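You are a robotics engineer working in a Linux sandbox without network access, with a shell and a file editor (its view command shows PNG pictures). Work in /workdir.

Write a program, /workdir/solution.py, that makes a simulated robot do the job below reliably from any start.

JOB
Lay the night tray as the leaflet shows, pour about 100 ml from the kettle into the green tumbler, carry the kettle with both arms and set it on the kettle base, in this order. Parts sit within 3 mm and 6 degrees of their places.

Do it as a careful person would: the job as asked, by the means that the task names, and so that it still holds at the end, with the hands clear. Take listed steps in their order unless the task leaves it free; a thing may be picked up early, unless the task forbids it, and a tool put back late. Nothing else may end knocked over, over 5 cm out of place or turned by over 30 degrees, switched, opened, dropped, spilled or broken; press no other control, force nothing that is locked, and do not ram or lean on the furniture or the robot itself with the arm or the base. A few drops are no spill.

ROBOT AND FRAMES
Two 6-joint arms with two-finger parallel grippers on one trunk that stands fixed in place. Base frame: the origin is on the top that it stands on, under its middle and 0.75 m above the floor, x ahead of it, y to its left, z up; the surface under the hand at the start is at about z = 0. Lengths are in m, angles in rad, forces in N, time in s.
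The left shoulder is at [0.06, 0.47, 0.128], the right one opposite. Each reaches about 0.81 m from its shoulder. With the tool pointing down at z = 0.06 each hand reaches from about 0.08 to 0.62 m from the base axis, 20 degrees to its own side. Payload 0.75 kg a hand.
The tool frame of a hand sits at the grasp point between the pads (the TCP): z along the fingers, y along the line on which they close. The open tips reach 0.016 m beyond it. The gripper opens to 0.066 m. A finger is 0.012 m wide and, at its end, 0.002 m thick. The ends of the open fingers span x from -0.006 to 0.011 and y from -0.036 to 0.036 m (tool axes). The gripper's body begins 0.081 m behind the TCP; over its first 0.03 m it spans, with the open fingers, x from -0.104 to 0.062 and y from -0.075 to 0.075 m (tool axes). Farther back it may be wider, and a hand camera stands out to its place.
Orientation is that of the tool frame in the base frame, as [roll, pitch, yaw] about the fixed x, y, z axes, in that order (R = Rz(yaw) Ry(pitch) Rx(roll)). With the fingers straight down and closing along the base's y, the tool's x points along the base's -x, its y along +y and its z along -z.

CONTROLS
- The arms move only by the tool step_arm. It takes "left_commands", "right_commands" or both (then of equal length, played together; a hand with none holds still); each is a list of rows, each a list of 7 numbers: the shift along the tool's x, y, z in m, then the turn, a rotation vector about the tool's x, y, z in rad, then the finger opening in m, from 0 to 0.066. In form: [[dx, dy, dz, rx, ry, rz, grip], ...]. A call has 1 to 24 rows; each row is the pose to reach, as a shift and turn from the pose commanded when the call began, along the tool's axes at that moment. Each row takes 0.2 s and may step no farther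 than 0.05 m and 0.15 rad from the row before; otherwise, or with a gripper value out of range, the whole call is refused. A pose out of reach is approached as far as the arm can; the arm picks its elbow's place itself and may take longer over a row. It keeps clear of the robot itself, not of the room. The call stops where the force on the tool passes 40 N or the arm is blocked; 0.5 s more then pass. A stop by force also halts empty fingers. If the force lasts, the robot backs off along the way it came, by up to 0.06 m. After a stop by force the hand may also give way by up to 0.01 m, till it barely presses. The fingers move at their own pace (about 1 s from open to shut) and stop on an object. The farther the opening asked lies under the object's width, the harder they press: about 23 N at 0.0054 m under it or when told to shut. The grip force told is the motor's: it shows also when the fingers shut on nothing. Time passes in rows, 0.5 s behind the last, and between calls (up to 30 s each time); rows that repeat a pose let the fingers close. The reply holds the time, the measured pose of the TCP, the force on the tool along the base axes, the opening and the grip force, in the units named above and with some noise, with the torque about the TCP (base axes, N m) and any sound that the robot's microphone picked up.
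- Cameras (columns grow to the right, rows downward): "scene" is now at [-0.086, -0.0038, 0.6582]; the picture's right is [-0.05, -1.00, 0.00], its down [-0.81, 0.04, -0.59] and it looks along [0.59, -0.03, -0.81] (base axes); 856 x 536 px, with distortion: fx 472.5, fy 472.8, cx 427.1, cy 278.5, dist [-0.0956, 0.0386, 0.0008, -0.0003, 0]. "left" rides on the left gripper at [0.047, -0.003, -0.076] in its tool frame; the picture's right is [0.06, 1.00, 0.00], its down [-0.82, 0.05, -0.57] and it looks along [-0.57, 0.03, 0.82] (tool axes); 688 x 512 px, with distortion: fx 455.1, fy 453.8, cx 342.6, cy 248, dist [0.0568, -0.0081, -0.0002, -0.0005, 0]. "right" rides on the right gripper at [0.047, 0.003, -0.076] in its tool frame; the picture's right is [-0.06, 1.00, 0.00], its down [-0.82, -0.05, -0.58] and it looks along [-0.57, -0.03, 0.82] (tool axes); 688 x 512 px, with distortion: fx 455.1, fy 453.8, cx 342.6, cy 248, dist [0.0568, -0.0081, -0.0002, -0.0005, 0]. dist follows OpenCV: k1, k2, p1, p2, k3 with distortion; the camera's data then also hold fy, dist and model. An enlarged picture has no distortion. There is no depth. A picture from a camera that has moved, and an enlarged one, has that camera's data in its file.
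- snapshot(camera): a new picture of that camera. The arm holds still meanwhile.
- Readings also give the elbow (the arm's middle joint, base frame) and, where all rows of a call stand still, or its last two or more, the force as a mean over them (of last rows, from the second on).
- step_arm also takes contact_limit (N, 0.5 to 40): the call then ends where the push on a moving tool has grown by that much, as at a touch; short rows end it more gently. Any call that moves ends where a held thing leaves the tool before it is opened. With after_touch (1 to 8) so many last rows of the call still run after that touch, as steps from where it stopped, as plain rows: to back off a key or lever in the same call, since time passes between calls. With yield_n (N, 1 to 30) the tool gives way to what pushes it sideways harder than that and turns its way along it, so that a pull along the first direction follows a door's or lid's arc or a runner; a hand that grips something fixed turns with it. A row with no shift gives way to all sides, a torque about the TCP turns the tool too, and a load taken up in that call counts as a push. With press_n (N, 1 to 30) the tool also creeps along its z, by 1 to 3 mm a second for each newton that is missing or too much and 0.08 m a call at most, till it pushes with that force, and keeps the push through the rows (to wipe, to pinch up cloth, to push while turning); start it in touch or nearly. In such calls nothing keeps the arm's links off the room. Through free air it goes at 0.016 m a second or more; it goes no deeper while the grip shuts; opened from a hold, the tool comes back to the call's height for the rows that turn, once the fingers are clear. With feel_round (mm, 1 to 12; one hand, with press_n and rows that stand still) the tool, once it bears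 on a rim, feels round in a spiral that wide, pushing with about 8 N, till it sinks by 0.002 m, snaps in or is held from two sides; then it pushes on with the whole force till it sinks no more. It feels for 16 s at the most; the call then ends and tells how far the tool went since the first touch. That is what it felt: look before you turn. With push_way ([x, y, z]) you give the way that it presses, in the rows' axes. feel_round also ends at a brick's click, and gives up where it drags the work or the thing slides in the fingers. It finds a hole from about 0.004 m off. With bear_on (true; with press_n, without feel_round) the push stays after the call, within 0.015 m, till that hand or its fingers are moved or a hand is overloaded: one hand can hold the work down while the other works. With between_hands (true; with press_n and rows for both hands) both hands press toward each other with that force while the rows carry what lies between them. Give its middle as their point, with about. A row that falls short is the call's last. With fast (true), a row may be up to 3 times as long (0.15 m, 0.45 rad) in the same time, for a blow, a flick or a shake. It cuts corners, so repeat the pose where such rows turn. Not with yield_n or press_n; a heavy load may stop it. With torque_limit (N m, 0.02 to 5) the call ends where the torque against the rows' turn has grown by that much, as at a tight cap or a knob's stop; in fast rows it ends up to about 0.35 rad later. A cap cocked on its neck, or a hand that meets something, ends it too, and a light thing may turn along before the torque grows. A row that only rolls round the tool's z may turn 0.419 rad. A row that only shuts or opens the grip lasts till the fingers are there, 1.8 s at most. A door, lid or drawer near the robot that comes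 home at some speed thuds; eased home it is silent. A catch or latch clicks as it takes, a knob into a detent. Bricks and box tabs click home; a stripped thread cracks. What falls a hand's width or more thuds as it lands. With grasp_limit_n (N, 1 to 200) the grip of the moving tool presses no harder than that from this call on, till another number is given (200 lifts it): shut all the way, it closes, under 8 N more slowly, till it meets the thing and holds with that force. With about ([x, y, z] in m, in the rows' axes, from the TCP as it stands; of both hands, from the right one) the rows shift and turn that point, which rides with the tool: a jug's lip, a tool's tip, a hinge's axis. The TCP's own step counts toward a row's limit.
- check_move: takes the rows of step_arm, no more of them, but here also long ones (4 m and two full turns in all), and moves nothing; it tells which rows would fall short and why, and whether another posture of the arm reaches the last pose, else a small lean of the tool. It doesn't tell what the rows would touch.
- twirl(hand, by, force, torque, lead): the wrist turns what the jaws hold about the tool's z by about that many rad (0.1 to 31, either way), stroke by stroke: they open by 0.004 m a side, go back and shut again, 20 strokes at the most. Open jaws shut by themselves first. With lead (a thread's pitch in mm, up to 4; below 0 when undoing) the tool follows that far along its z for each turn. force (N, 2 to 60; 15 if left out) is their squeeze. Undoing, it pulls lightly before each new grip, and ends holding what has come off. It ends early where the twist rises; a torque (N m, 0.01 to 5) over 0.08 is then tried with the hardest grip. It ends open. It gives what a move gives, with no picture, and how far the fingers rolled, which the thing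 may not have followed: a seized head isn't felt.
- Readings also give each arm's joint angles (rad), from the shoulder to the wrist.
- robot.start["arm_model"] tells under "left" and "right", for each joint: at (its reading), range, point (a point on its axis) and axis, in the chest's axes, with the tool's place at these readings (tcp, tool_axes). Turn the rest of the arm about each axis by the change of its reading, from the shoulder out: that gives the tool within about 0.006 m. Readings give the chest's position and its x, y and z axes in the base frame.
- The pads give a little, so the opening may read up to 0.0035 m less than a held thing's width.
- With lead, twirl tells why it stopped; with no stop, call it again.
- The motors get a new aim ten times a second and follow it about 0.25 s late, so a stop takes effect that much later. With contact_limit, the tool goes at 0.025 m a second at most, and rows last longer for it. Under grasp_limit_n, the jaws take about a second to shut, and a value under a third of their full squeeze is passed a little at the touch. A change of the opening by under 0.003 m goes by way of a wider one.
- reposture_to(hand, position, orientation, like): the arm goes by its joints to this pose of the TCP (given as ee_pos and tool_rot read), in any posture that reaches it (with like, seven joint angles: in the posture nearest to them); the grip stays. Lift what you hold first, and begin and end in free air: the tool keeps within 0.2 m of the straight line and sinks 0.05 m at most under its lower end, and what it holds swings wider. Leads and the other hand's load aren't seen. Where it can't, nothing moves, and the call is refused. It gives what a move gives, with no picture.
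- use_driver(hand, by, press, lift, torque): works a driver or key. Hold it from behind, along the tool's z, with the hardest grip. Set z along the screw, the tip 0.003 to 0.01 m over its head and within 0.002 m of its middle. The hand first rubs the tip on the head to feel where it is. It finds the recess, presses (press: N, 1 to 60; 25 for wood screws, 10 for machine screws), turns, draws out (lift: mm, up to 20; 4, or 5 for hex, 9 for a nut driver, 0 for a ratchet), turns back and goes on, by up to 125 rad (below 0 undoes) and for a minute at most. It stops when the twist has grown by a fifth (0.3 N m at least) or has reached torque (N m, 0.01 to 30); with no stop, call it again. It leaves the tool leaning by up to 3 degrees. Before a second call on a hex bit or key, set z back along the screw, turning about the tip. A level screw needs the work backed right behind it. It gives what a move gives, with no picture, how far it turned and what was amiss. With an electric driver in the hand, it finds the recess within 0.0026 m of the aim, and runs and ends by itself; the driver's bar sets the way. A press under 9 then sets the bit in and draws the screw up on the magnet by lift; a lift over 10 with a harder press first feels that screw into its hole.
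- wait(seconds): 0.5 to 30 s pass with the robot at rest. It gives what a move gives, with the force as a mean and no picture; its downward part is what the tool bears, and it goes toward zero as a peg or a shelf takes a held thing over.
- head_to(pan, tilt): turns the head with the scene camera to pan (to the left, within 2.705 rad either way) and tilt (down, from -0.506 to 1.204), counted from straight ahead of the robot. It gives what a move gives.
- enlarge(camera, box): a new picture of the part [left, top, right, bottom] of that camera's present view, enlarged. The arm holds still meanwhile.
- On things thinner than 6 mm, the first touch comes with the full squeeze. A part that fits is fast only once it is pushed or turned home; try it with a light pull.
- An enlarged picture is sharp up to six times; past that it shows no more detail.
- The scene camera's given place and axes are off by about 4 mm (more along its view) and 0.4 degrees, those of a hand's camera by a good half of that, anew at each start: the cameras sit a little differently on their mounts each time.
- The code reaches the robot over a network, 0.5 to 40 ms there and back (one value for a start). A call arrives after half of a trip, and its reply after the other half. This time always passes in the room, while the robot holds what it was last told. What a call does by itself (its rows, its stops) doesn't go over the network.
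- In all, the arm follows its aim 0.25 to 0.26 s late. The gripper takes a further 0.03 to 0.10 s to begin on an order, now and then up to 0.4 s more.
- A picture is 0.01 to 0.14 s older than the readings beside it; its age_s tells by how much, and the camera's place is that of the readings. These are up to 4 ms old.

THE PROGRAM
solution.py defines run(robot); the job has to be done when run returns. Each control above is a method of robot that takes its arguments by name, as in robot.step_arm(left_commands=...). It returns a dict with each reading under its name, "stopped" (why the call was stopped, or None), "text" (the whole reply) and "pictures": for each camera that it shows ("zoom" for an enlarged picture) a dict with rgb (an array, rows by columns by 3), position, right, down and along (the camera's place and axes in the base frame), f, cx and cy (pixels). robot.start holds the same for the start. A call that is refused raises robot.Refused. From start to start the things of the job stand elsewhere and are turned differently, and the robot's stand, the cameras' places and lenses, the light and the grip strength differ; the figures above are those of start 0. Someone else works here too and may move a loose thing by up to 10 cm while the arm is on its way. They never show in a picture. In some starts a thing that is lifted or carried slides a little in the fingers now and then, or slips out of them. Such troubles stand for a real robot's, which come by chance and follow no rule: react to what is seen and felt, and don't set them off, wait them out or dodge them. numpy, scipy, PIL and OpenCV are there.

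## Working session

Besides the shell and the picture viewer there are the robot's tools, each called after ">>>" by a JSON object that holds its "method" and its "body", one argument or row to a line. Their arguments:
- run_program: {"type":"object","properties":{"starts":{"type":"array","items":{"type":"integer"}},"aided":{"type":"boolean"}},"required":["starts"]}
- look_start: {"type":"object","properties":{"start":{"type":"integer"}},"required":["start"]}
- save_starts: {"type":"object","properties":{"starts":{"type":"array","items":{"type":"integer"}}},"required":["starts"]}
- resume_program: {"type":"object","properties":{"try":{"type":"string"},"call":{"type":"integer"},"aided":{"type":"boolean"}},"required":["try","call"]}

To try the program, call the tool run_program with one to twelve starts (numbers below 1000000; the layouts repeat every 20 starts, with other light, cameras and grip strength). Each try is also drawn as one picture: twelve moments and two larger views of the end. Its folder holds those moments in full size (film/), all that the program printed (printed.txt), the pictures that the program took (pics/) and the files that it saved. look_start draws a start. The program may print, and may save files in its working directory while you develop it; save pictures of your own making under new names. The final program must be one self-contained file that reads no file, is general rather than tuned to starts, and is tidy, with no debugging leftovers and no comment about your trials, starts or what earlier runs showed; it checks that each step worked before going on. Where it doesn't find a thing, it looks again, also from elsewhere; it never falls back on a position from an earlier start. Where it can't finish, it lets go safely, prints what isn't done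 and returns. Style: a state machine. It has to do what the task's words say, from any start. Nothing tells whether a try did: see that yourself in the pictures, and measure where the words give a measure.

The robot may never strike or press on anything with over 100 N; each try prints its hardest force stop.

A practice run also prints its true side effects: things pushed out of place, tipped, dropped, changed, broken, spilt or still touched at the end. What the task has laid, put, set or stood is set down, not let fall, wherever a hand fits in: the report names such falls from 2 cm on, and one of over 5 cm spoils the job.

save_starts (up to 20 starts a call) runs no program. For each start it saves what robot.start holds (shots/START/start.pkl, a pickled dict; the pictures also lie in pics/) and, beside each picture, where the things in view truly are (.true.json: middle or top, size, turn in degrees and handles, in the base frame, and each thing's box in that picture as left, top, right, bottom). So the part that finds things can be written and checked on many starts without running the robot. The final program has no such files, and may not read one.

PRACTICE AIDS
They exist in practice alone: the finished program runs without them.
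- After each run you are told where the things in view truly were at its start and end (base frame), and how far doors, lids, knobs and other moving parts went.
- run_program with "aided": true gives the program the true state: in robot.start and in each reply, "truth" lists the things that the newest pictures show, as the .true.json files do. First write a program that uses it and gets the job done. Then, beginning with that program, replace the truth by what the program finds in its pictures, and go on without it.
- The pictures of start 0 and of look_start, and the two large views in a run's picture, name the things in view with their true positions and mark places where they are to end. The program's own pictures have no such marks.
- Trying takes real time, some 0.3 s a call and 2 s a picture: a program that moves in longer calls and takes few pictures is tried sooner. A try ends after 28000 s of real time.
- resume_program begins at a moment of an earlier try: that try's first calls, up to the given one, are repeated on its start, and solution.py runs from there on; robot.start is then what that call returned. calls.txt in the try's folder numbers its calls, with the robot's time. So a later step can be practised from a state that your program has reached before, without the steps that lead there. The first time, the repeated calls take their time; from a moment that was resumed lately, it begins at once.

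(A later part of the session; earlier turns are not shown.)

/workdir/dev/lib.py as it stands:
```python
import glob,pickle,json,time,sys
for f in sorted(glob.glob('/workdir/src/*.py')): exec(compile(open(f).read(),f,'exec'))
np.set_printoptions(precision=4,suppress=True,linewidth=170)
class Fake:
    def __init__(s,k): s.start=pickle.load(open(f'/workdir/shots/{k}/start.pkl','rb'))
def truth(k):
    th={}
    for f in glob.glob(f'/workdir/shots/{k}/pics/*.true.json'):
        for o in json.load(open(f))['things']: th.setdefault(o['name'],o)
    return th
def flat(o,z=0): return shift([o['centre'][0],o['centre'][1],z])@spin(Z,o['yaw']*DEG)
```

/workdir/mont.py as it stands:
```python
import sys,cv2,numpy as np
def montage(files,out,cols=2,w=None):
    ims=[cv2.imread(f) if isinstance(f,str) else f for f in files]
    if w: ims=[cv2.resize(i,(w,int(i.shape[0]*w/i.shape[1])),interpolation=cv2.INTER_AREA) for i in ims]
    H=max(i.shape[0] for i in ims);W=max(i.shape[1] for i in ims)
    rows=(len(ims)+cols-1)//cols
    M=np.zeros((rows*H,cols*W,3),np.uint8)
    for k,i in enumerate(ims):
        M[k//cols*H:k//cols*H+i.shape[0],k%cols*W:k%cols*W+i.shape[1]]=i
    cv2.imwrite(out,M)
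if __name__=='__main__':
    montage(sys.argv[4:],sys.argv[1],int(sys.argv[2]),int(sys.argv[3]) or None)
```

>>> {"method": "run_program", "body": {
  "starts": [20,21,22,23,24,25,26,27,28,30,31,32],
  "aided": true
}}

```text
start 20: the program ran to its end; ended at 7 s after 12 calls; force stops 0; side effects: none; picture: runs/011_start20/film.png
truly, at the start (base frame, m): bamboo night tray middle [0.254, 0.171, 0.008], turned -93.0 degrees; green tumbler middle [0.333, -0.034, 0.063], turned -134.0 degrees; camomile tin middle [0.13, 0.008, 0.031], turned -178.0 degrees; mini honey jar middle [0.56, 0.103, 0.023], turned 165.0 degrees; card holder middle [0.246, -0.075, 0.023], turned 1.0 degrees; good night card middle [0.305, -0.22, 0.038], turned -90.0 degrees; kettle middle [0.482, 0.258, 0.108], turned -93.0 degrees; kettle base middle [0.483, 0.285, 0.012], turned -93.0 degrees; kettle lid middle [0.484, 0.286, 0.192], turned to -0.0 degrees (shut 0.0, open 80.0); kettle switch middle [0.478, 0.184, 0.197], turned to 0.0 degrees (shut 0.0, open 14.0); mug middle [0.26, -0.445, 0.043], turned -125.0 degrees; lid middle [0.535, -0.62, 0.21], turned -80.0 degrees; mug middle [0.3, -0.585, 0.043], turned -140.0 degrees; sugar pot middle [0.425, -0.545, 0.021], turned -90.0 degrees; still water bottle middle [0.535, -0.62, 0.107], turned -80.0 degrees; teaspoon middle [0.2, -0.645, 0.007], turned 94.0 degrees
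truly, at the end (base frame, m): bamboo night tray middle [0.254, 0.171, 0.008], turned -93.0 degrees; green tumbler middle [0.333, -0.034, 0.063], turned -134.0 degrees; mini honey jar middle [0.56, 0.103, 0.023], turned 165.0 degrees; good night card middle [0.305, -0.22, 0.038], turned -90.0 degrees; kettle middle [0.482, 0.258, 0.108], turned -93.0 degrees; kettle base middle [0.483, 0.285, 0.012], turned -93.0 degrees; mug middle [0.26, -0.445, 0.043], turned -125.0 degrees; kettle lid middle [0.484, 0.286, 0.192], turned to -0.0 degrees (shut 0.0, open 80.0); kettle switch middle [0.478, 0.184, 0.197], turned to 0.0 degrees (shut 0.0, open 14.0); glass middle [0.405, 0.444, 0.05], turned -70.0 degrees; mug middle [0.3, -0.585, 0.043], turned -140.0 degrees; night tray leaflet middle [0.512, -0.275, 0.133], turned -90.0 degrees; night board middle [0.265, -0.135, 0.011], turned -90.0 degrees; teaspoon middle [0.2, -0.645, 0.007], turned 94.0 degrees; sugar pot middle [0.425, -0.545, 0.021], turned -90.0 degrees; spray bottle middle [0.492, 0.58, 0.103], turned -162.0 degrees
truly, parts that move: kettle lid turns from 0 (shut) to 80 (open) degrees: -0 at the start, -0 to -0 on the way, -0 at the end; kettle switch turns from 0 (shut) to 14 (open) degrees: 0 at the start, 0 to 0 on the way, 0 at the end; spray trigger turns from 0 (shut) to 20 (open) degrees: -0 at the start, -0 to -0 on the way, -0 at the end

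start 21: the program ran to its end; ended at 7 s after 12 calls; force stops 0; side effects: none; picture: runs/011_start21/film.png
truly, at the start (base frame, m): bamboo night tray middle [0.223, 0.114, 0.008], turned -87.0 degrees; green tumbler middle [0.105, -0.055, 0.027], turned 80.0 degrees; camomile tin middle [0.273, -0.153, 0.039], turned 100.0 degrees; mini honey jar middle [0.366, -0.284, 0.023], turned -135.0 degrees; card holder middle [0.225, -0.27, 0.023], turned -90.0 degrees; good night card middle [0.305, -0.27, 0.038], turned -90.0 degrees; kettle middle [0.482, 0.208, 0.108], turned -93.0 degrees; kettle base middle [0.483, 0.235, 0.012], turned -93.0 degrees; kettle switch middle [0.478, 0.134, 0.197], turned to 0.0 degrees (shut 0.0, open 14.0); kettle lid middle [0.484, 0.236, 0.192], turned to -0.0 degrees (shut 0.0, open 80.0); mug middle [0.26, -0.495, 0.043], turned -125.0 degrees; lid middle [0.535, -0.67, 0.21], turned -80.0 degrees; mug middle [0.3, -0.635, 0.043], turned -140.0 degrees; night tray leaflet middle [0.512, -0.325, 0.133], turned -90.0 degrees; sugar pot middle [0.425, -0.595, 0.021], turned -90.0 degrees; lid middle [0.53, -0.78, 0.21], turned -110.0 degrees
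truly, at the end (base frame, m): bamboo night tray middle [0.223, 0.114, 0.008], turned -87.0 degrees; camomile tin middle [0.273, -0.153, 0.039], turned 100.0 degrees; mini honey jar middle [0.366, -0.284, 0.023], turned -135.0 degrees; card holder middle [0.225, -0.27, 0.023], turned -90.0 degrees; good night card middle [0.305, -0.27, 0.038], turned -90.0 degrees; kettle middle [0.482, 0.208, 0.108], turned -93.0 degrees; kettle base middle [0.483, 0.235, 0.012], turned -93.0 degrees; mug middle [0.26, -0.495, 0.043], turned -125.0 degrees; kettle lid middle [0.484, 0.236, 0.192], turned to -0.0 degrees (shut 0.0, open 80.0); glass middle [0.405, 0.394, 0.05], turned -70.0 degrees; kettle switch middle [0.478, 0.134, 0.197], turned to 0.0 degrees (shut 0.0, open 14.0); night tray leaflet middle [0.512, -0.325, 0.133], turned -90.0 degrees; night board middle [0.265, -0.185, 0.011], turned -90.0 degrees; mug middle [0.3, -0.635, 0.043], turned -140.0 degrees; sugar pot middle [0.425, -0.595, 0.021], turned -90.0 degrees; teaspoon middle [0.2, -0.695, 0.007], turned 94.0 degrees
truly, parts that move: kettle switch turns from 0 (shut) to 14 (open) degrees: 0 at the start, 0 to 0 on the way, 0 at the end; kettle lid turns from 0 (shut) to 80 (open) degrees: -0 at the start, -0 to -0 on the way, -0 at the end; spray trigger turns from 0 (shut) to 20 (open) degrees: -0 at the start, -0 to -0 on the way, -0 at the end

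start 22: the program ran to its end; ended at 7 s after 12 calls; force stops 0; side effects: none; picture: runs/011_start22/film.png
truly, at the start (base frame, m): bamboo night tray middle [0.261, 0.071, 0.008], turned -98.0 degrees; green tumbler middle [0.287, -0.131, 0.063], turned 178.0 degrees; camomile tin middle [0.167, -0.136, 0.035], turned -139.0 degrees; mini honey jar middle [0.427, -0.095, 0.023], turned -15.0 degrees; card holder middle [0.292, -0.219, 0.023], turned 8.0 degrees; good night card middle [0.305, -0.32, 0.038], turned -90.0 degrees; kettle middle [0.482, 0.158, 0.108], turned -93.0 degrees; kettle base middle [0.483, 0.185, 0.012], turned -93.0 degrees; coiled cord middle [0.423, 0.641, 0.264]; spray trigger middle [0.48, 0.471, 0.167], turned to -0.0 degrees (shut 0.0, open 20.0); hair dryer middle [0.46, 0.624, 0.418], turned -89.0 degrees; mug middle [0.26, -0.545, 0.043], turned -125.0 degrees; spray bottle middle [0.459, 0.462, 0.103], turned -159.0 degrees; glass middle [0.405, 0.344, 0.05], turned -70.0 degrees; night tray leaflet middle [0.512, -0.375, 0.133], turned -90.0 degrees; mug middle [0.3, -0.685, 0.043], turned -140.0 degrees
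truly, at the end (base frame, m): green tumbler middle [0.287, -0.131, 0.063], turned 178.0 degrees; mini honey jar middle [0.427, -0.095, 0.023], turned -15.0 degrees; card holder middle [0.292, -0.219, 0.023], turned 8.0 degrees; good night card middle [0.305, -0.32, 0.038], turned -90.0 degrees; kettle middle [0.482, 0.158, 0.108], turned -93.0 degrees; kettle base middle [0.483, 0.185, 0.012], turned -93.0 degrees; spray trigger middle [0.48, 0.471, 0.167], turned to -0.0 degrees (shut 0.0, open 20.0); mug middle [0.26, -0.545, 0.043], turned -125.0 degrees; coiled cord middle [0.423, 0.641, 0.264]; glass middle [0.405, 0.344, 0.05], turned -70.0 degrees; kettle lid middle [0.484, 0.186, 0.192], turned to -0.0 degrees (shut 0.0, open 80.0); night board middle [0.265, -0.235, 0.011], turned -90.0 degrees; spray bottle middle [0.459, 0.462, 0.103], turned -159.0 degrees; night tray leaflet middle [0.512, -0.375, 0.133], turned -90.0 degrees; kettle switch middle [0.478, 0.084, 0.197], turned to 0.0 degrees (shut 0.0, open 14.0); mug middle [0.3, -0.685, 0.043], turned -140.0 degrees
truly, parts that move: spray trigger turns from 0 (shut) to 20 (open) degrees: -0 at the start, -0 to -0 on the way, -0 at the end; kettle lid turns from 0 (shut) to 80 (open) degrees: -0 at the start, -0 to -0 on the way, -0 at the end; kettle switch turns from 0 (shut) to 14 (open) degrees: 0 at the start, 0 to 0 on the way, 0 at the end

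start 23: the program ran to its end; ended at 7 s after 12 calls; force stops 0; side effects: none; picture: runs/011_start23/film.png
truly, at the start (base frame, m): bamboo night tray middle [0.265, 0.066, 0.008], turned -92.0 degrees; green tumbler middle [0.296, -0.121, 0.063], turned 175.0 degrees; camomile tin middle [0.228, -0.21, 0.039], turned 144.0 degrees; mini honey jar middle [0.171, -0.14, 0.026], turned -167.0 degrees; card holder middle [0.37, -0.342, 0.015], turned -104.0 degrees; good night card middle [0.305, -0.32, 0.038], turned -90.0 degrees; kettle middle [0.482, 0.158, 0.108], turned -93.0 degrees; kettle base middle [0.483, 0.185, 0.012], turned -93.0 degrees; coiled cord middle [0.423, 0.641, 0.264]; spray trigger middle [0.452, 0.498, 0.167], turned to -0.0 degrees (shut 0.0, open 20.0); mug middle [0.26, -0.545, 0.043], turned -125.0 degrees; spray bottle middle [0.429, 0.494, 0.103], turned -170.0 degrees; glass middle [0.405, 0.344, 0.05], turned -70.0 degrees; night tray leaflet middle [0.526, -0.373, 0.133], turned -89.0 degrees; mug middle [0.3, -0.685, 0.043], turned -140.0 degrees; lid middle [0.535, -0.72, 0.21], turned -80.0 degrees
truly, at the end (base frame, m): bamboo night tray middle [0.265, 0.066, 0.008], turned -92.0 degrees; green tumbler middle [0.296, -0.121, 0.063], turned 175.0 degrees; camomile tin middle [0.228, -0.21, 0.039], turned 144.0 degrees; card holder middle [0.37, -0.342, 0.015], turned -104.0 degrees; good night card middle [0.305, -0.32, 0.038], turned -90.0 degrees; kettle middle [0.482, 0.158, 0.108], turned -93.0 degrees; kettle base middle [0.483, 0.185, 0.012], turned -93.0 degrees; mug middle [0.26, -0.545, 0.043], turned -125.0 degrees; coiled cord middle [0.423, 0.641, 0.264]; glass middle [0.405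, 0.344, 0.05], turned -70.0 degrees; kettle lid middle [0.484, 0.186, 0.192], turned to -0.0 degrees (shut 0.0, open 80.0); night board middle [0.265, -0.235, 0.011], turned -90.0 degrees; spray bottle middle [0.429, 0.494, 0.103], turned -170.0 degrees; night tray leaflet middle [0.526, -0.373, 0.133], turned -89.0 degrees; kettle switch middle [0.478, 0.084, 0.197], turned to 0.0 degrees (shut 0.0, open 14.0); mug middle [0.3, -0.685, 0.043], turned -140.0 degrees
truly, parts that move: spray trigger turns from 0 (shut) to 20 (open) degrees: -0 at the start, -0 to -0 on the way, -0 at the end; kettle lid turns from 0 (shut) to 80 (open) degrees: -0 at the start, -0 to -0 on the way, -0 at the end; kettle switch turns from 0 (shut) to 14 (open) degrees: 0 at the start, 0 to 0 on the way, 0 at the end

start 24: the program ran to its end; ended at 7 s after 12 calls; force stops 0; side effects: none; picture: runs/011_start24/film.png
truly, at the start (base frame, m): bamboo night tray middle [0.257, 0.171, 0.008], turned -90.0 degrees; green tumbler middle [0.393, 0.016, 0.055], turned 102.0 degrees; camomile tin middle [0.372, -0.206, 0.034], turned -33.0 degrees; mini honey jar middle [0.129, 0.004, 0.023], turned -88.0 degrees; card holder middle [0.221, -0.118, 0.023], turned -8.0 degrees; good night card middle [0.305, -0.22, 0.038], turned -90.0 degrees; kettle middle [0.482, 0.258, 0.108], turned -93.0 degrees; kettle base middle [0.483, 0.285, 0.012], turned -93.0 degrees; kettle switch middle [0.478, 0.184, 0.197], turned to 0.0 degrees (shut 0.0, open 14.0); kettle lid middle [0.484, 0.286, 0.192], turned to -0.0 degrees (shut 0.0, open 80.0); mug middle [0.26, -0.445, 0.043], turned -125.0 degrees; lid middle [0.535, -0.62, 0.21], turned -80.0 degrees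; mug middle [0.3, -0.585, 0.043], turned -140.0 degrees; sugar pot middle [0.425, -0.545, 0.021], turned -90.0 degrees; lid middle [0.53, -0.73, 0.21], turned -110.0 degrees; still water bottle middle [0.535, -0.62, 0.107], turned -80.0 degrees
truly, at the end (base frame, m): bamboo night tray middle [0.257, 0.171, 0.008], turned -90.0 degrees; green tumbler middle [0.393, 0.016, 0.055], turned 102.0 degrees; camomile tin middle [0.372, -0.206, 0.034], turned -33.0 degrees; card holder middle [0.221, -0.118, 0.023], turned -8.0 degrees; good night card middle [0.305, -0.22, 0.038], turned -90.0 degrees; kettle middle [0.482, 0.258, 0.108], turned -93.0 degrees; kettle base middle [0.483, 0.285, 0.012], turned -93.0 degrees; mug middle [0.26, -0.445, 0.043], turned -125.0 degrees; kettle lid middle [0.484, 0.286, 0.192], turned to -0.0 degrees (shut 0.0, open 80.0); kettle switch middle [0.478, 0.184, 0.197], turned to 0.0 degrees (shut 0.0, open 14.0); glass middle [0.405, 0.444, 0.05], turned -70.0 degrees; mug middle [0.3, -0.585, 0.043], turned -140.0 degrees; night tray leaflet middle [0.512, -0.275, 0.133], turned -90.0 degrees; night board middle [0.265, -0.135, 0.011], turned -90.0 degrees; teaspoon middle [0.2, -0.645, 0.007], turned 94.0 degrees; sugar pot middle [0.425, -0.545, 0.021], turned -90.0 degrees
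truly, parts that move: kettle switch turns from 0 (shut) to 14 (open) degrees: 0 at the start, 0 to 0 on the way, 0 at the end; kettle lid turns from 0 (shut) to 80 (open) degrees: -0 at the start, -0 to -0 on the way, -0 at the end; spray trigger turns from 0 (shut) to 20 (open) degrees: -0 at the start, -0 to -0 on the way, -0 at the end

start 25: the program ran to its end; ended at 7 s after 12 calls; force stops 0; side effects: none; picture: runs/011_start25/film.png
truly, at the start (base frame, m): bamboo night tray middle [0.199, 0.016, 0.008], turned -97.0 degrees; green tumbler middle [0.031, -0.108, 0.055], turned -106.0 degrees; camomile tin middle [0.323, -0.443, 0.031], turned 77.0 degrees; mini honey jar middle [0.371, -0.11, 0.023], turned -129.0 degrees; card holder middle [0.284, -0.161, 0.023], turned 57.0 degrees; good night card middle [0.255, -0.37, 0.038], turned -90.0 degrees; kettle middle [0.432, 0.108, 0.108], turned -93.0 degrees; kettle base middle [0.433, 0.135, 0.012], turned -93.0 degrees; coiled cord middle [0.373, 0.591, 0.264]; spray trigger middle [0.39, 0.418, 0.167], turned to -0.0 degrees (shut 0.0, open 20.0); kettle switch middle [0.428, 0.034, 0.197], turned to 0.0 degrees (shut 0.0, open 14.0); spray bottle middle [0.369, 0.408, 0.103], turned -154.0 degrees; red cloth middle [0.366, 0.514, 0.011], its own corners [[0.321, 0.45, 0.006], [0.303, 0.457, 0.007], [0.434, 0.487, 0.009], [0.447, 0.496, 0.006]], 44% lying open; kettle lid middle [0.434, 0.136, 0.192], turned to -0.0 degrees (shut 0.0, open 80.0); tray middle [0.4, 0.485, 0.01], turned -81.0 degrees; glass middle [0.355, 0.294, 0.05], turned -70.0 degrees
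truly, at the end (base frame, m): bamboo night tray middle [0.199, 0.016, 0.008], turned -97.0 degrees; camomile tin middle [0.323, -0.443, 0.031], turned 77.0 degrees; mini honey jar middle [0.371, -0.11, 0.023], turned -129.0 degrees; card holder middle [0.284, -0.161, 0.023], turned 57.0 degrees; good night card middle [0.255, -0.37, 0.038], turned -90.0 degrees; kettle middle [0.432, 0.108, 0.108], turned -93.0 degrees; kettle base middle [0.433, 0.135, 0.012], turned -93.0 degrees; spray trigger middle [0.39, 0.418, 0.167], turned to -0.0 degrees (shut 0.0, open 20.0); coiled cord middle [0.373, 0.591, 0.264]; spray bottle middle [0.369, 0.408, 0.103], turned -154.0 degrees; glass middle [0.355, 0.294, 0.05], turned -70.0 degrees; night board middle [0.215, -0.285, 0.011], turned -90.0 degrees; night tray leaflet middle [0.462, -0.425, 0.133], turned -90.0 degrees; kettle lid middle [0.434, 0.136, 0.192], turned to -0.0 degrees (shut 0.0, open 80.0); mug middle [0.21, -0.595, 0.043], turned -125.0 degrees; red cloth middle [0.366, 0.514, 0.011], its own corners [[0.321, 0.45, 0.006], [0.303, 0.457, 0.007], [0.434, 0.487, 0.009], [0.447, 0.496, 0.006]], 44% lying open
truly, parts that move: spray trigger turns from 0 (shut) to 20 (open) degrees: -0 at the start, -0 to -0 on the way, -0 at the end; kettle switch turns from 0 (shut) to 14 (open) degrees: 0 at the start, 0 to 0 on the way, 0 at the end; kettle lid turns from 0 (shut) to 80 (open) degrees: -0 at the start, -0 to -0 on the way, -0 at the end

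start 26: the program ran to its end; ended at 7 s after 12 calls; force stops 0; side effects: none; picture: runs/011_start26/film.png
truly, at the start (base frame, m): bamboo night tray middle [0.264, 0.123, 0.008], turned -89.0 degrees; green tumbler middle [0.092, 0.093, 0.055], turned -42.0 degrees; camomile tin middle [0.201, -0.128, 0.039], turned 162.0 degrees; mini honey jar middle [0.242, -0.058, 0.031], turned -66.0 degrees; card holder middle [0.444, -0.052, 0.015], turned -43.0 degrees; good night card middle [0.305, -0.27, 0.038], turned -90.0 degrees; kettle middle [0.482, 0.208, 0.108], turned -93.0 degrees; kettle base middle [0.483, 0.235, 0.012], turned -93.0 degrees; kettle lid middle [0.484, 0.236, 0.192], turned to -0.0 degrees (shut 0.0, open 80.0); mug middle [0.26, -0.495, 0.043], turned -125.0 degrees; kettle switch middle [0.478, 0.134, 0.197], turned to 0.0 degrees (shut 0.0, open 14.0); mug middle [0.3, -0.635, 0.043], turned -140.0 degrees; night tray leaflet middle [0.512, -0.325, 0.133], turned -90.0 degrees; sugar pot middle [0.425, -0.595, 0.021], turned -90.0 degrees; glass middle [0.405, 0.394, 0.05], turned -70.0 degrees; spray trigger middle [0.497, 0.525, 0.167], turned to -0.0 degrees (shut 0.0, open 20.0)
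truly, at the end (base frame, m): bamboo night tray middle [0.264, 0.123, 0.008], turned -89.0 degrees; card holder middle [0.444, -0.052, 0.015], turned -43.0 degrees; good night card middle [0.305, -0.27, 0.038], turned -90.0 degrees; kettle middle [0.482, 0.208, 0.108], turned -93.0 degrees; kettle base middle [0.483, 0.235, 0.012], turned -93.0 degrees; mug middle [0.26, -0.495, 0.043], turned -125.0 degrees; kettle lid middle [0.484, 0.236, 0.192], turned to -0.0 degrees (shut 0.0, open 80.0); glass middle [0.405, 0.394, 0.05], turned -70.0 degrees; night tray leaflet middle [0.512, -0.325, 0.133], turned -90.0 degrees; night board middle [0.265, -0.185, 0.011], turned -90.0 degrees; kettle switch middle [0.478, 0.134, 0.197], turned to 0.0 degrees (shut 0.0, open 14.0); mug middle [0.3, -0.635, 0.043], turned -140.0 degrees; spray bottle middle [0.475, 0.521, 0.103], turned -168.0 degrees; sugar pot middle [0.425, -0.595, 0.021], turned -90.0 degrees
truly, parts that move: kettle lid turns from 0 (shut) to 80 (open) degrees: -0 at the start, -0 to -0 on the way, -0 at the end; kettle switch turns from 0 (shut) to 14 (open) degrees: 0 at the start, 0 to 0 on the way, 0 at the end; spray trigger turns from 0 (shut) to 20 (open) degrees: -0 at the start, -0 to -0 on the way, -0 at the end

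start 27: the program ran to its end; ended at 7 s after 12 calls; force stops 0; side effects: none; picture: runs/011_start27/film.png
truly, at the start (base frame, m): bamboo night tray middle [0.27, 0.155, 0.008], turned -103.0 degrees; green tumbler middle [0.16, -0.043, 0.059], turned 118.0 degrees; camomile tin middle [0.372, -0.085, 0.031], turned -164.0 degrees; mini honey jar middle [0.363, -0.185, 0.025], turned 66.0 degrees; card holder middle [0.225, -0.22, 0.023], turned -90.0 degrees; good night card middle [0.305, -0.22, 0.038], turned -90.0 degrees; kettle middle [0.482, 0.258, 0.108], turned -93.0 degrees; kettle base middle [0.483, 0.285, 0.012], turned -93.0 degrees; kettle switch middle [0.478, 0.184, 0.197], turned to 0.0 degrees (shut 0.0, open 14.0); kettle lid middle [0.484, 0.286, 0.192], turned to -0.0 degrees (shut 0.0, open 80.0); mug middle [0.26, -0.445, 0.043], turned -125.0 degrees; lid middle [0.535, -0.62, 0.21], turned -80.0 degrees; mug middle [0.3, -0.585, 0.043], turned -140.0 degrees; sugar pot middle [0.425, -0.545, 0.021], turned -90.0 degrees; lid middle [0.53, -0.73, 0.21], turned -110.0 degrees; still water bottle middle [0.535, -0.62, 0.107], turned -80.0 degrees
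truly, at the end (base frame, m): bamboo night tray middle [0.27, 0.155, 0.008], turned -103.0 degrees; camomile tin middle [0.372, -0.085, 0.031], turned -164.0 degrees; mini honey jar middle [0.363, -0.185, 0.025], turned 66.0 degrees; card holder middle [0.225, -0.22, 0.023], turned -90.0 degrees; good night card middle [0.305, -0.22, 0.038], turned -90.0 degrees; kettle middle [0.482, 0.258, 0.108], turned -93.0 degrees; kettle base middle [0.483, 0.285, 0.012], turned -93.0 degrees; mug middle [0.26, -0.445, 0.043], turned -125.0 degrees; kettle lid middle [0.484, 0.286, 0.192], turned to -0.0 degrees (shut 0.0, open 80.0); kettle switch middle [0.478, 0.184, 0.197], turned to 0.0 degrees (shut 0.0, open 14.0); glass middle [0.405, 0.444, 0.05], turned -70.0 degrees; mug middle [0.3, -0.585, 0.043], turned -140.0 degrees; night tray leaflet middle [0.512, -0.275, 0.133], turned -90.0 degrees; teaspoon middle [0.2, -0.645, 0.007], turned 94.0 degrees; night board middle [0.265, -0.135, 0.011], turned -90.0 degrees; sugar pot middle [0.425, -0.545, 0.021], turned -90.0 degrees
truly, parts that move: kettle switch turns from 0 (shut) to 14 (open) degrees: 0 at the start, 0 to 0 on the way, 0 at the end; kettle lid turns from 0 (shut) to 80 (open) degrees: -0 at the start, -0 to -0 on the way, -0 at the end; spray trigger turns from 0 (shut) to 20 (open) degrees: -0 at the start, -0 to -0 on the way, -0 at the end

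start 28: the program ran to its end; ended at 7 s after 12 calls; force stops 0; side effects: none; picture: runs/011_start28/film.png
truly, at the start (base frame, m): bamboo night tray middle [0.27, 0.121, 0.008], turned -94.0 degrees; green tumbler middle [0.434, -0.079, 0.028], turned -86.0 degrees; camomile tin middle [0.37, -0.185, 0.031], turned 92.0 degrees; mini honey jar middle [0.24, -0.129, 0.031], turned -85.0 degrees; card holder middle [0.362, -0.389, 0.015], turned 20.0 degrees; good night card middle [0.305, -0.27, 0.038], turned -90.0 degrees; kettle middle [0.482, 0.208, 0.108], turned -93.0 degrees; kettle base middle [0.483, 0.235, 0.012], turned -93.0 degrees; coiled cord middle [0.423, 0.691, 0.264]; spray trigger middle [0.501, 0.531, 0.167], turned to -0.0 degrees (shut 0.0, open 20.0); mug middle [0.26, -0.495, 0.043], turned -125.0 degrees; glass middle [0.405, 0.394, 0.05], turned -70.0 degrees; kettle lid middle [0.484, 0.236, 0.192], turned to -0.0 degrees (shut 0.0, open 80.0); lid middle [0.535, -0.67, 0.21], turned -80.0 degrees; mug middle [0.3, -0.635, 0.043], turned -140.0 degrees; spray bottle middle [0.479, 0.525, 0.103], turned -167.0 degrees
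truly, at the end (base frame, m): bamboo night tray middle [0.27, 0.121, 0.008], turned -94.0 degrees; green tumbler middle [0.434, -0.079, 0.028], turned -86.0 degrees; camomile tin middle [0.37, -0.185, 0.031], turned 92.0 degrees; mini honey jar middle [0.24, -0.129, 0.031], turned -85.0 degrees; card holder middle [0.362, -0.389, 0.015], turned 20.0 degrees; good night card middle [0.305, -0.27, 0.038], turned -90.0 degrees; kettle middle [0.482, 0.208, 0.108], turned -93.0 degrees; kettle base middle [0.483, 0.235, 0.012], turned -93.0 degrees; mug middle [0.26, -0.495, 0.043], turned -125.0 degrees; kettle lid middle [0.484, 0.236, 0.192], turned to -0.0 degrees (shut 0.0, open 80.0); glass middle [0.405, 0.394, 0.05], turned -70.0 degrees; night tray leaflet middle [0.512, -0.325, 0.133], turned -90.0 degrees; night board middle [0.265, -0.185, 0.011], turned -90.0 degrees; kettle switch middle [0.478, 0.134, 0.197], turned to 0.0 degrees (shut 0.0, open 14.0); coiled cord middle [0.423, 0.691, 0.264]; mug middle [0.3, -0.635, 0.043], turned -140.0 degrees
truly, parts that move: spray trigger turns from 0 (shut) to 20 (open) degrees: -0 at the start, -0 to -0 on the way, -0 at the end; kettle lid turns from 0 (shut) to 80 (open) degrees: -0 at the start, -0 to -0 on the way, -0 at the end; kettle switch turns from 0 (shut) to 14 (open) degrees: 0 at the start, 0 to 0 on the way, 0 at the end

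start 30: the program ran to its end; ended at 7 s after 12 calls; force stops 0; side effects: none; picture: runs/011_start30/film.png
truly, at the start (base frame, m): bamboo night tray middle [0.17, 0.076, 0.008], turned -109.0 degrees; green tumbler middle [0.051, -0.202, 0.055], turned -20.0 degrees; camomile tin middle [0.322, -0.188, 0.031], turned -82.0 degrees; mini honey jar middle [0.358, -0.112, 0.023], turned -104.0 degrees; card holder middle [0.319, -0.292, 0.018], turned -54.0 degrees; good night card middle [0.255, -0.32, 0.038], turned -90.0 degrees; kettle middle [0.432, 0.158, 0.108], turned -93.0 degrees; kettle base middle [0.434, 0.185, 0.012], turned -93.0 degrees; coiled cord middle [0.373, 0.641, 0.264]; spray trigger middle [0.414, 0.488, 0.167], turned to -0.0 degrees (shut 0.0, open 20.0); kettle switch middle [0.428, 0.084, 0.197], turned to 0.0 degrees (shut 0.0, open 14.0); spray bottle middle [0.393, 0.479, 0.103], turned -158.0 degrees; glass middle [0.355, 0.344, 0.05], turned -70.0 degrees; kettle lid middle [0.434, 0.186, 0.192], turned to -0.0 degrees (shut 0.0, open 80.0); night board middle [0.215, -0.235, 0.011], turned -90.0 degrees; red cloth middle [0.398, 0.586, 0.011], its own corners [[0.348, 0.525, 0.006], [0.331, 0.534, 0.007], [0.464, 0.553, 0.009], [0.478, 0.562, 0.006]], 44% lying open
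truly, at the end (base frame, m): camomile tin middle [0.322, -0.188, 0.031], turned -82.0 degrees; mini honey jar middle [0.358, -0.112, 0.023], turned -104.0 degrees; card holder middle [0.319, -0.292, 0.018], turned -54.0 degrees; good night card middle [0.255, -0.32, 0.038], turned -90.0 degrees; kettle middle [0.432, 0.158, 0.108], turned -93.0 degrees; kettle base middle [0.434, 0.185, 0.012], turned -93.0 degrees; spray trigger middle [0.414, 0.488, 0.167], turned to -0.0 degrees (shut 0.0, open 20.0); coiled cord middle [0.373, 0.641, 0.264]; kettle lid middle [0.434, 0.186, 0.192], turned to -0.0 degrees (shut 0.0, open 80.0); glass middle [0.355, 0.344, 0.05], turned -70.0 degrees; mug middle [0.21, -0.545, 0.043], turned -125.0 degrees; spray bottle middle [0.393, 0.479, 0.103], turned -158.0 degrees; night tray leaflet middle [0.462, -0.377, 0.133], turned -90.0 degrees; night board middle [0.215, -0.235, 0.011], turned -90.0 degrees; kettle switch middle [0.428, 0.084, 0.197], turned to 0.0 degrees (shut 0.0, open 14.0); red cloth middle [0.398, 0.586, 0.011], its own corners [[0.348, 0.525, 0.006], [0.331, 0.534, 0.007], [0.464, 0.553, 0.009], [0.478, 0.562, 0.006]], 44% lying open
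truly, parts that move: spray trigger turns from 0 (shut) to 20 (open) degrees: -0 at the start, -0 to -0 on the way, -0 at the end; kettle switch turns from 0 (shut) to 14 (open) degrees: 0 at the start, 0 to 0 on the way, 0 at the end; kettle lid turns from 0 (shut) to 80 (open) degrees: -0 at the start, -0 to -0 on the way, -0 at the end

start 31: the program ran to its end; ended at 7 s after 12 calls; force stops 0; side effects: none; picture: runs/011_start31/film.png
truly, at the start (base frame, m): bamboo night tray middle [0.22, 0.145, 0.008], turned -5.0 degrees; green tumbler middle [0.436, -0.135, 0.027], turned -78.0 degrees; camomile tin middle [0.267, -0.124, 0.039], turned -123.0 degrees; mini honey jar middle [0.153, -0.194, 0.023], turned 107.0 degrees; card holder middle [0.172, -0.123, 0.02], turned 174.0 degrees; good night card middle [0.305, -0.32, 0.038], turned -90.0 degrees; kettle middle [0.482, 0.158, 0.108], turned -93.0 degrees; kettle base middle [0.483, 0.185, 0.012], turned -93.0 degrees; kettle lid middle [0.484, 0.186, 0.192], turned to -0.0 degrees (shut 0.0, open 80.0); kettle switch middle [0.478, 0.084, 0.197], turned to 0.0 degrees (shut 0.0, open 14.0); mug middle [0.26, -0.545, 0.043], turned -125.0 degrees; night tray leaflet middle [0.512, -0.375, 0.133], turned -90.0 degrees; mug middle [0.3, -0.685, 0.043], turned -140.0 degrees; lid middle [0.535, -0.72, 0.21], turned -80.0 degrees; sugar pot middle [0.425, -0.645, 0.021], turned -90.0 degrees; glass middle [0.405, 0.344, 0.05], turned -70.0 degrees
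truly, at the end (base frame, m): bamboo night tray middle [0.22, 0.145, 0.008], turned -5.0 degrees; green tumbler middle [0.436, -0.135, 0.027], turned -78.0 degrees; camomile tin middle [0.267, -0.124, 0.039], turned -123.0 degrees; good night card middle [0.305, -0.32, 0.038], turned -90.0 degrees; kettle middle [0.482, 0.158, 0.108], turned -93.0 degrees; kettle base middle [0.483, 0.185, 0.012], turned -93.0 degrees; mug middle [0.26, -0.545, 0.043], turned -125.0 degrees; glass middle [0.405, 0.344, 0.05], turned -70.0 degrees; kettle lid middle [0.484, 0.186, 0.192], turned to -0.0 degrees (shut 0.0, open 80.0); night board middle [0.265, -0.235, 0.011], turned -90.0 degrees; spray bottle middle [0.44, 0.474, 0.103], turned -170.0 degrees; night tray leaflet middle [0.512, -0.375, 0.133], turned -90.0 degrees; kettle switch middle [0.478, 0.084, 0.197], turned to 0.0 degrees (shut 0.0, open 14.0); mug middle [0.3, -0.685, 0.043], turned -140.0 degrees
truly, parts that move: kettle lid turns from 0 (shut) to 80 (open) degrees: -0 at the start, -0 to -0 on the way, -0 at the end; kettle switch turns from 0 (shut) to 14 (open) degrees: 0 at the start, 0 to 0 on the way, 0 at the end; spray trigger turns from 0 (shut) to 20 (open) degrees: -0 at the start, -0 to -0 on the way, -0 at the end; hair dryer switch slides from 0 (shut) to 12 (open) mm: -0 at the start, -0 to -0 on the way, -0 at the end

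start 32: the program ran to its end; ended at 7 s after 12 calls; force stops 0; side effects: none; picture: runs/011_start32/film.png
truly, at the start (base frame, m): bamboo night tray middle [0.26, 0.06, 0.008], turned -90.0 degrees; green tumbler middle [0.152, -0.045, 0.055], turned -1.0 degrees; camomile tin middle [0.464, -0.023, 0.031], turned 113.0 degrees; mini honey jar middle [0.365, -0.163, 0.023], turned 147.0 degrees; card holder middle [0.089, -0.166, 0.015], turned 41.0 degrees; good night card middle [0.305, -0.32, 0.038], turned -90.0 degrees; kettle middle [0.482, 0.158, 0.108], turned -93.0 degrees; kettle base middle [0.483, 0.185, 0.012], turned -93.0 degrees; kettle lid middle [0.484, 0.186, 0.192], turned to -0.0 degrees (shut 0.0, open 80.0); kettle switch middle [0.478, 0.084, 0.197], turned to 0.0 degrees (shut 0.0, open 14.0); mug middle [0.26, -0.545, 0.043], turned -125.0 degrees; night tray leaflet middle [0.512, -0.375, 0.133], turned -90.0 degrees; mug middle [0.3, -0.685, 0.043], turned -140.0 degrees; lid middle [0.535, -0.72, 0.21], turned -80.0 degrees; glass middle [0.405, 0.344, 0.05], turned -70.0 degrees; sugar pot middle [0.425, -0.645, 0.021], turned -90.0 degrees
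truly, at the end (base frame, m): bamboo night tray middle [0.26, 0.06, 0.008], turned -90.0 degrees; camomile tin middle [0.464, -0.023, 0.031], turned 113.0 degrees; mini honey jar middle [0.365, -0.163, 0.023], turned 147.0 degrees; good night card middle [0.305, -0.32, 0.038], turned -90.0 degrees; kettle middle [0.482, 0.158, 0.108], turned -93.0 degrees; kettle base middle [0.483, 0.185, 0.012], turned -93.0 degrees; mug middle [0.26, -0.545, 0.043], turned -125.0 degrees; glass middle [0.405, 0.344, 0.05], turned -70.0 degrees; kettle lid middle [0.484, 0.186, 0.192], turned to -0.0 degrees (shut 0.0, open 80.0); night board middle [0.265, -0.235, 0.011], turned -90.0 degrees; night tray leaflet middle [0.512, -0.375, 0.133], turned -90.0 degrees; spray bottle middle [0.504, 0.482, 0.103], turned -161.0 degrees; kettle switch middle [0.478, 0.084, 0.197], turned to 0.0 degrees (shut 0.0, open 14.0); mug middle [0.3, -0.685, 0.043], turned -140.0 degrees
truly, parts that move: kettle lid turns from 0 (shut) to 80 (open) degrees: -0 at the start, -0 to -0 on the way, -0 at the end; kettle switch turns from 0 (shut) to 14 (open) degrees: 0 at the start, 0 to 0 on the way, 0 at the end; spray trigger turns from 0 (shut) to 20 (open) degrees: -0 at the start, -0 to -0 on the way, -0 at the end
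```

>>> {"method": "run_program", "body": {
  "starts": [33,35,36,37,39],
  "aided": true
}}

```text
start 33: the program ran to its end; ended at 7 s after 12 calls; force stops 0; side effects: none; picture: runs/012_start33/film.png
truly, at the start (base frame, m): bamboo night tray middle [0.269, 0.076, 0.008], turned -87.0 degrees; green tumbler middle [0.091, -0.106, 0.027], turned -101.0 degrees; camomile tin middle [0.126, 0.0, 0.031], turned 162.0 degrees; mini honey jar middle [0.372, -0.22, 0.023], turned -102.0 degrees; card holder middle [0.36, -0.095, 0.02], turned -3.0 degrees; good night card middle [0.305, -0.32, 0.038], turned -90.0 degrees; kettle middle [0.482, 0.158, 0.108], turned -93.0 degrees; kettle base middle [0.483, 0.185, 0.012], turned -93.0 degrees; kettle switch middle [0.478, 0.084, 0.197], turned to 0.0 degrees (shut 0.0, open 14.0); kettle lid middle [0.484, 0.186, 0.192], turned to -0.0 degrees (shut 0.0, open 80.0); mug middle [0.26, -0.545, 0.043], turned -125.0 degrees; night tray leaflet middle [0.512, -0.375, 0.133], turned -90.0 degrees; mug middle [0.3, -0.685, 0.043], turned -140.0 degrees; lid middle [0.535, -0.72, 0.21], turned -80.0 degrees; sugar pot middle [0.425, -0.645, 0.021], turned -90.0 degrees; night board middle [0.265, -0.235, 0.011], turned -90.0 degrees
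truly, at the end (base frame, m): bamboo night tray middle [0.269, 0.076, 0.008], turned -87.0 degrees; mini honey jar middle [0.372, -0.22, 0.023], turned -102.0 degrees; card holder middle [0.36, -0.095, 0.02], turned -3.0 degrees; good night card middle [0.305, -0.32, 0.038], turned -90.0 degrees; kettle middle [0.482, 0.158, 0.108], turned -93.0 degrees; kettle base middle [0.483, 0.185, 0.012], turned -93.0 degrees; mug middle [0.26, -0.545, 0.043], turned -125.0 degrees; glass middle [0.405, 0.344, 0.05], turned -70.0 degrees; kettle lid middle [0.484, 0.186, 0.192], turned to -0.0 degrees (shut 0.0, open 80.0); night board middle [0.265, -0.235, 0.011], turned -90.0 degrees; night tray leaflet middle [0.512, -0.375, 0.133], turned -90.0 degrees; kettle switch middle [0.478, 0.084, 0.197], turned to 0.0 degrees (shut 0.0, open 14.0); mug middle [0.3, -0.685, 0.043], turned -140.0 degrees
truly, parts that move: kettle switch turns from 0 (shut) to 14 (open) degrees: 0 at the start, 0 to 0 on the way, 0 at the end; kettle lid turns from 0 (shut) to 80 (open) degrees: -0 at the start, -0 to -0 on the way, -0 at the end; spray trigger turns from 0 (shut) to 20 (open) degrees: -0 at the start, -0 to -0 on the way, -0 at the end

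start 35: the program ran to its end; ended at 7 s after 12 calls; force stops 0; side effects: none; picture: runs/012_start35/film.png
truly, at the start (base frame, m): bamboo night tray middle [0.249, 0.075, 0.008], turned -85.0 degrees; green tumbler middle [0.275, -0.113, 0.063], turned -105.0 degrees; camomile tin middle [0.366, -0.239, 0.035], turned -166.0 degrees; mini honey jar middle [0.161, -0.096, 0.023], turned -110.0 degrees; card holder middle [0.082, -0.202, 0.015], turned -90.0 degrees; good night card middle [0.305, -0.32, 0.038], turned -90.0 degrees; kettle middle [0.482, 0.158, 0.108], turned -93.0 degrees; kettle base middle [0.483, 0.185, 0.012], turned -93.0 degrees; spray trigger middle [0.434, 0.486, 0.167], turned to -0.0 degrees (shut 0.0, open 20.0); coiled cord middle [0.423, 0.641, 0.264]; spray bottle middle [0.413, 0.478, 0.103], turned -161.0 degrees; mug middle [0.26, -0.545, 0.043], turned -125.0 degrees; night tray leaflet middle [0.512, -0.375, 0.133], turned -90.0 degrees; glass middle [0.405, 0.344, 0.05], turned -70.0 degrees; mug middle [0.3, -0.685, 0.043], turned -140.0 degrees; red cloth middle [0.424, 0.584, 0.011], its own corners [[0.37, 0.526, 0.006], [0.354, 0.536, 0.007], [0.488, 0.548, 0.009], [0.502, 0.556, 0.006]], 44% lying open
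truly, at the end (base frame, m): green tumbler middle [0.275, -0.113, 0.063], turned -105.0 degrees; camomile tin middle [0.366, -0.239, 0.035], turned -166.0 degrees; good night card middle [0.305, -0.32, 0.038], turned -90.0 degrees; kettle middle [0.482, 0.158, 0.108], turned -93.0 degrees; kettle base middle [0.483, 0.185, 0.012], turned -93.0 degrees; mug middle [0.26, -0.545, 0.043], turned -125.0 degrees; coiled cord middle [0.423, 0.641, 0.264]; glass middle [0.405, 0.344, 0.05], turned -70.0 degrees; spray bottle middle [0.413, 0.478, 0.103], turned -161.0 degrees; kettle lid middle [0.484, 0.186, 0.192], turned to -0.0 degrees (shut 0.0, open 80.0); night board middle [0.265, -0.235, 0.011], turned -90.0 degrees; night tray leaflet middle [0.512, -0.375, 0.133], turned -90.0 degrees; kettle switch middle [0.478, 0.084, 0.197], turned to 0.0 degrees (shut 0.0, open 14.0); mug middle [0.3, -0.685, 0.043], turned -140.0 degrees; red cloth middle [0.424, 0.584, 0.011], its own corners [[0.37, 0.526, 0.006], [0.354, 0.536, 0.007], [0.488, 0.548, 0.009], [0.502, 0.556, 0.006]], 44% lying open; tray middle [0.454, 0.55, 0.01], turned -89.0 degrees
truly, parts that move: spray trigger turns from 0 (shut) to 20 (open) degrees: -0 at the start, -0 to -0 on the way, -0 at the end; kettle lid turns from 0 (shut) to 80 (open) degrees: -0 at the start, -0 to -0 on the way, -0 at the end; kettle switch turns from 0 (shut) to 14 (open) degrees: 0 at the start, 0 to 0 on the way, 0 at the end

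start 36: the program ran to its end; ended at 7 s after 12 calls; force stops 0; side effects: none; picture: runs/012_start36/film.png
truly, at the start (base frame, m): bamboo night tray middle [0.19, 0.01, 0.008], turned -81.0 degrees; green tumbler middle [0.374, -0.144, 0.055], turned 30.0 degrees; camomile tin middle [0.116, -0.22, 0.035], turned 114.0 degrees; mini honey jar middle [0.272, -0.256, 0.031], turned -149.0 degrees; card holder middle [0.278, -0.18, 0.023], turned 34.0 degrees; good night card middle [0.255, -0.37, 0.038], turned -90.0 degrees; kettle middle [0.432, 0.108, 0.108], turned -93.0 degrees; kettle base middle [0.433, 0.135, 0.012], turned -93.0 degrees; coiled cord middle [0.373, 0.591, 0.264]; hair dryer middle [0.41, 0.574, 0.418], turned -89.0 degrees; spray trigger middle [0.443, 0.42, 0.167], turned to -0.0 degrees (shut 0.0, open 20.0); night tray leaflet middle [0.462, -0.425, 0.133], turned -90.0 degrees; spray bottle middle [0.422, 0.413, 0.103], turned -160.0 degrees; mug middle [0.21, -0.595, 0.043], turned -125.0 degrees; glass middle [0.355, 0.294, 0.05], turned -70.0 degrees; red cloth middle [0.43, 0.519, 0.011], its own corners [[0.378, 0.459, 0.006], [0.361, 0.469, 0.007], [0.495, 0.484, 0.009], [0.509, 0.492, 0.006]], 44% lying open
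truly, at the end (base frame, m): bamboo night tray middle [0.19, 0.01, 0.008], turned -81.0 degrees; green tumbler middle [0.374, -0.144, 0.055], turned 30.0 degrees; mini honey jar middle [0.272, -0.256, 0.031], turned -149.0 degrees; card holder middle [0.278, -0.18, 0.023], turned 34.0 degrees; good night card middle [0.255, -0.37, 0.038], turned -90.0 degrees; kettle middle [0.432, 0.108, 0.108], turned -93.0 degrees; kettle base middle [0.433, 0.135, 0.012], turned -93.0 degrees; coiled cord middle [0.373, 0.591, 0.264]; spray trigger middle [0.443, 0.42, 0.167], turned to -0.0 degrees (shut 0.0, open 20.0); glass middle [0.355, 0.294, 0.05], turned -70.0 degrees; night board middle [0.215, -0.285, 0.011], turned -90.0 degrees; spray bottle middle [0.422, 0.413, 0.103], turned -160.0 degrees; night tray leaflet middle [0.462, -0.425, 0.133], turned -90.0 degrees; kettle lid middle [0.434, 0.136, 0.192], turned to -0.0 degrees (shut 0.0, open 80.0); mug middle [0.21, -0.595, 0.043], turned -125.0 degrees; red cloth middle [0.43, 0.519, 0.011], its own corners [[0.378, 0.459, 0.006], [0.361, 0.469, 0.007], [0.495, 0.484, 0.009], [0.509, 0.492, 0.006]], 44% lying open
truly, parts that move: spray trigger turns from 0 (shut) to 20 (open) degrees: -0 at the start, -0 to -0 on the way, -0 at the end; kettle lid turns from 0 (shut) to 80 (open) degrees: -0 at the start, -0 to -0 on the way, -0 at the end

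start 37: the program ran to its end; ended at 7 s after 12 calls; force stops 0; side effects: none; picture: runs/012_start37/film.png
truly, at the start (base frame, m): bamboo night tray middle [0.26, 0.16, 0.008], turned -90.0 degrees; green tumbler middle [0.131, 0.12, 0.055], turned -68.0 degrees; camomile tin middle [0.101, 0.015, 0.031], turned 152.0 degrees; mini honey jar middle [0.379, -0.059, 0.02], turned 89.0 degrees; card holder middle [0.387, -0.258, 0.015], turned -90.0 degrees; good night card middle [0.305, -0.22, 0.038], turned -90.0 degrees; kettle middle [0.482, 0.258, 0.108], turned -93.0 degrees; kettle base middle [0.483, 0.285, 0.012], turned -93.0 degrees; kettle lid middle [0.484, 0.286, 0.192], turned to -0.0 degrees (shut 0.0, open 80.0); mug middle [0.26, -0.445, 0.043], turned -125.0 degrees; kettle switch middle [0.478, 0.184, 0.197], turned to 0.0 degrees (shut 0.0, open 14.0); lid middle [0.535, -0.62, 0.21], turned -80.0 degrees; mug middle [0.3, -0.585, 0.043], turned -140.0 degrees; sugar pot middle [0.425, -0.545, 0.021], turned -90.0 degrees; lid middle [0.53, -0.73, 0.21], turned -110.0 degrees; still water bottle middle [0.535, -0.62, 0.107], turned -80.0 degrees
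truly, at the end (base frame, m): bamboo night tray middle [0.26, 0.16, 0.008], turned -90.0 degrees; mini honey jar middle [0.379, -0.059, 0.02], turned 89.0 degrees; card holder middle [0.387, -0.258, 0.015], turned -90.0 degrees; good night card middle [0.305, -0.22, 0.038], turned -90.0 degrees; kettle middle [0.482, 0.258, 0.108], turned -93.0 degrees; kettle base middle [0.483, 0.285, 0.012], turned -93.0 degrees; mug middle [0.26, -0.445, 0.043], turned -125.0 degrees; kettle lid middle [0.484, 0.286, 0.192], turned to -0.0 degrees (shut 0.0, open 80.0); kettle switch middle [0.478, 0.184, 0.197], turned to 0.0 degrees (shut 0.0, open 14.0); glass middle [0.405, 0.444, 0.05], turned -70.0 degrees; mug middle [0.3, -0.585, 0.043], turned -140.0 degrees; night tray leaflet middle [0.512, -0.275, 0.133], turned -90.0 degrees; spray trigger middle [0.522, 0.589, 0.167], turned to -0.0 degrees (shut 0.0, open 20.0); teaspoon middle [0.2, -0.645, 0.007], turned 94.0 degrees; night board middle [0.265, -0.135, 0.011], turned -90.0 degrees; sugar pot middle [0.425, -0.545, 0.021], turned -90.0 degrees
truly, parts that move: kettle lid turns from 0 (shut) to 80 (open) degrees: -0 at the start, -0 to -0 on the way, -0 at the end; kettle switch turns from 0 (shut) to 14 (open) degrees: 0 at the start, 0 to 0 on the way, 0 at the end; spray trigger turns from 0 (shut) to 20 (open) degrees: -0 at the start, -0 to -0 on the way, -0 at the end

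start 39: the program ran to its end; ended at 7 s after 12 calls; force stops 0; side effects: none; picture: runs/012_start39/film.png
truly, at the start (base frame, m): bamboo night tray middle [0.225, 0.111, 0.008], turned -102.0 degrees; green tumbler middle [0.265, -0.09, 0.063], turned -90.0 degrees; camomile tin middle [0.388, -0.107, 0.022], turned 133.0 degrees; mini honey jar middle [0.365, -0.06, 0.023], turned -43.0 degrees; card holder middle [0.347, -0.365, 0.015], turned 95.0 degrees; good night card middle [0.305, -0.27, 0.038], turned -90.0 degrees; kettle middle [0.482, 0.208, 0.108], turned -93.0 degrees; kettle base middle [0.483, 0.235, 0.012], turned -93.0 degrees; spray trigger middle [0.431, 0.516, 0.167], turned to -0.0 degrees (shut 0.0, open 20.0); coiled cord middle [0.423, 0.691, 0.264]; mug middle [0.26, -0.495, 0.043], turned -125.0 degrees; spray bottle middle [0.411, 0.507, 0.103], turned -156.0 degrees; glass middle [0.405, 0.394, 0.05], turned -70.0 degrees; lid middle [0.535, -0.67, 0.21], turned -80.0 degrees; kettle lid middle [0.484, 0.236, 0.192], turned to -0.0 degrees (shut 0.0, open 80.0); mug middle [0.3, -0.635, 0.043], turned -140.0 degrees
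truly, at the end (base frame, m): camomile tin middle [0.388, -0.107, 0.022], turned 133.0 degrees; card holder middle [0.347, -0.365, 0.015], turned 95.0 degrees; good night card middle [0.305, -0.27, 0.038], turned -90.0 degrees; kettle middle [0.482, 0.208, 0.108], turned -93.0 degrees; kettle base middle [0.483, 0.235, 0.012], turned -93.0 degrees; mug middle [0.26, -0.495, 0.043], turned -125.0 degrees; kettle lid middle [0.484, 0.236, 0.192], turned to -0.0 degrees (shut 0.0, open 80.0); glass middle [0.405, 0.394, 0.05], turned -70.0 degrees; spray bottle middle [0.411, 0.507, 0.103], turned -156.0 degrees; night tray leaflet middle [0.512, -0.325, 0.133], turned -90.0 degrees; coiled cord middle [0.423, 0.691, 0.264]; kettle switch middle [0.478, 0.134, 0.197], turned to 0.0 degrees (shut 0.0, open 14.0); night board middle [0.265, -0.185, 0.011], turned -90.0 degrees; mug middle [0.3, -0.635, 0.043], turned -140.0 degrees; sugar pot middle [0.425, -0.595, 0.021], turned -90.0 degrees; red cloth middle [0.411, 0.613, 0.011], its own corners [[0.363, 0.55, 0.006], [0.346, 0.559, 0.007], [0.478, 0.583, 0.009], [0.492, 0.592, 0.006]], 44% lying open
truly, parts that move: spray trigger turns from 0 (shut) to 20 (open) degrees: -0 at the start, -0 to -0 on the way, -0 at the end; kettle lid turns from 0 (shut) to 80 (open) degrees: -0 at the start, -0 to -0 on the way, -0 at the end; kettle switch turns from 0 (shut) to 14 (open) degrees: 0 at the start, 0 to 0 on the way, 0 at the end
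```

```bash
cd /workdir
python - <<'E'
import sys;sys.path.insert(0,'dev')
from lib import *
from mont import montage
ims=[]
for f in sorted(glob.glob('runs/01[12]_start*/data.pkl'))[1::2]:
    D=pickle.load(open(f,'rb'));row=[]
    for s in D['shots'][2:]:
        im=s['pic']['rgb'][:,:,::-1];h,w=im.shape[:2];row.append(cv2.resize(np.clip(im[:,w//2-h//2:w//2+h//2]*1.5,0,255).astype(np.uint8),(160,160),interpolation=cv2.INTER_AREA))
    r=np.hstack(row+[np.zeros((160,160,3),np.uint8)]*(6-len(row)));cv2.putText(r,f[14:16],(2,14),0,.5,(0,255,255),1);ims.append(r)
montage(ims,'v/a.png',2,None)
E
```

```text
(no output)
```

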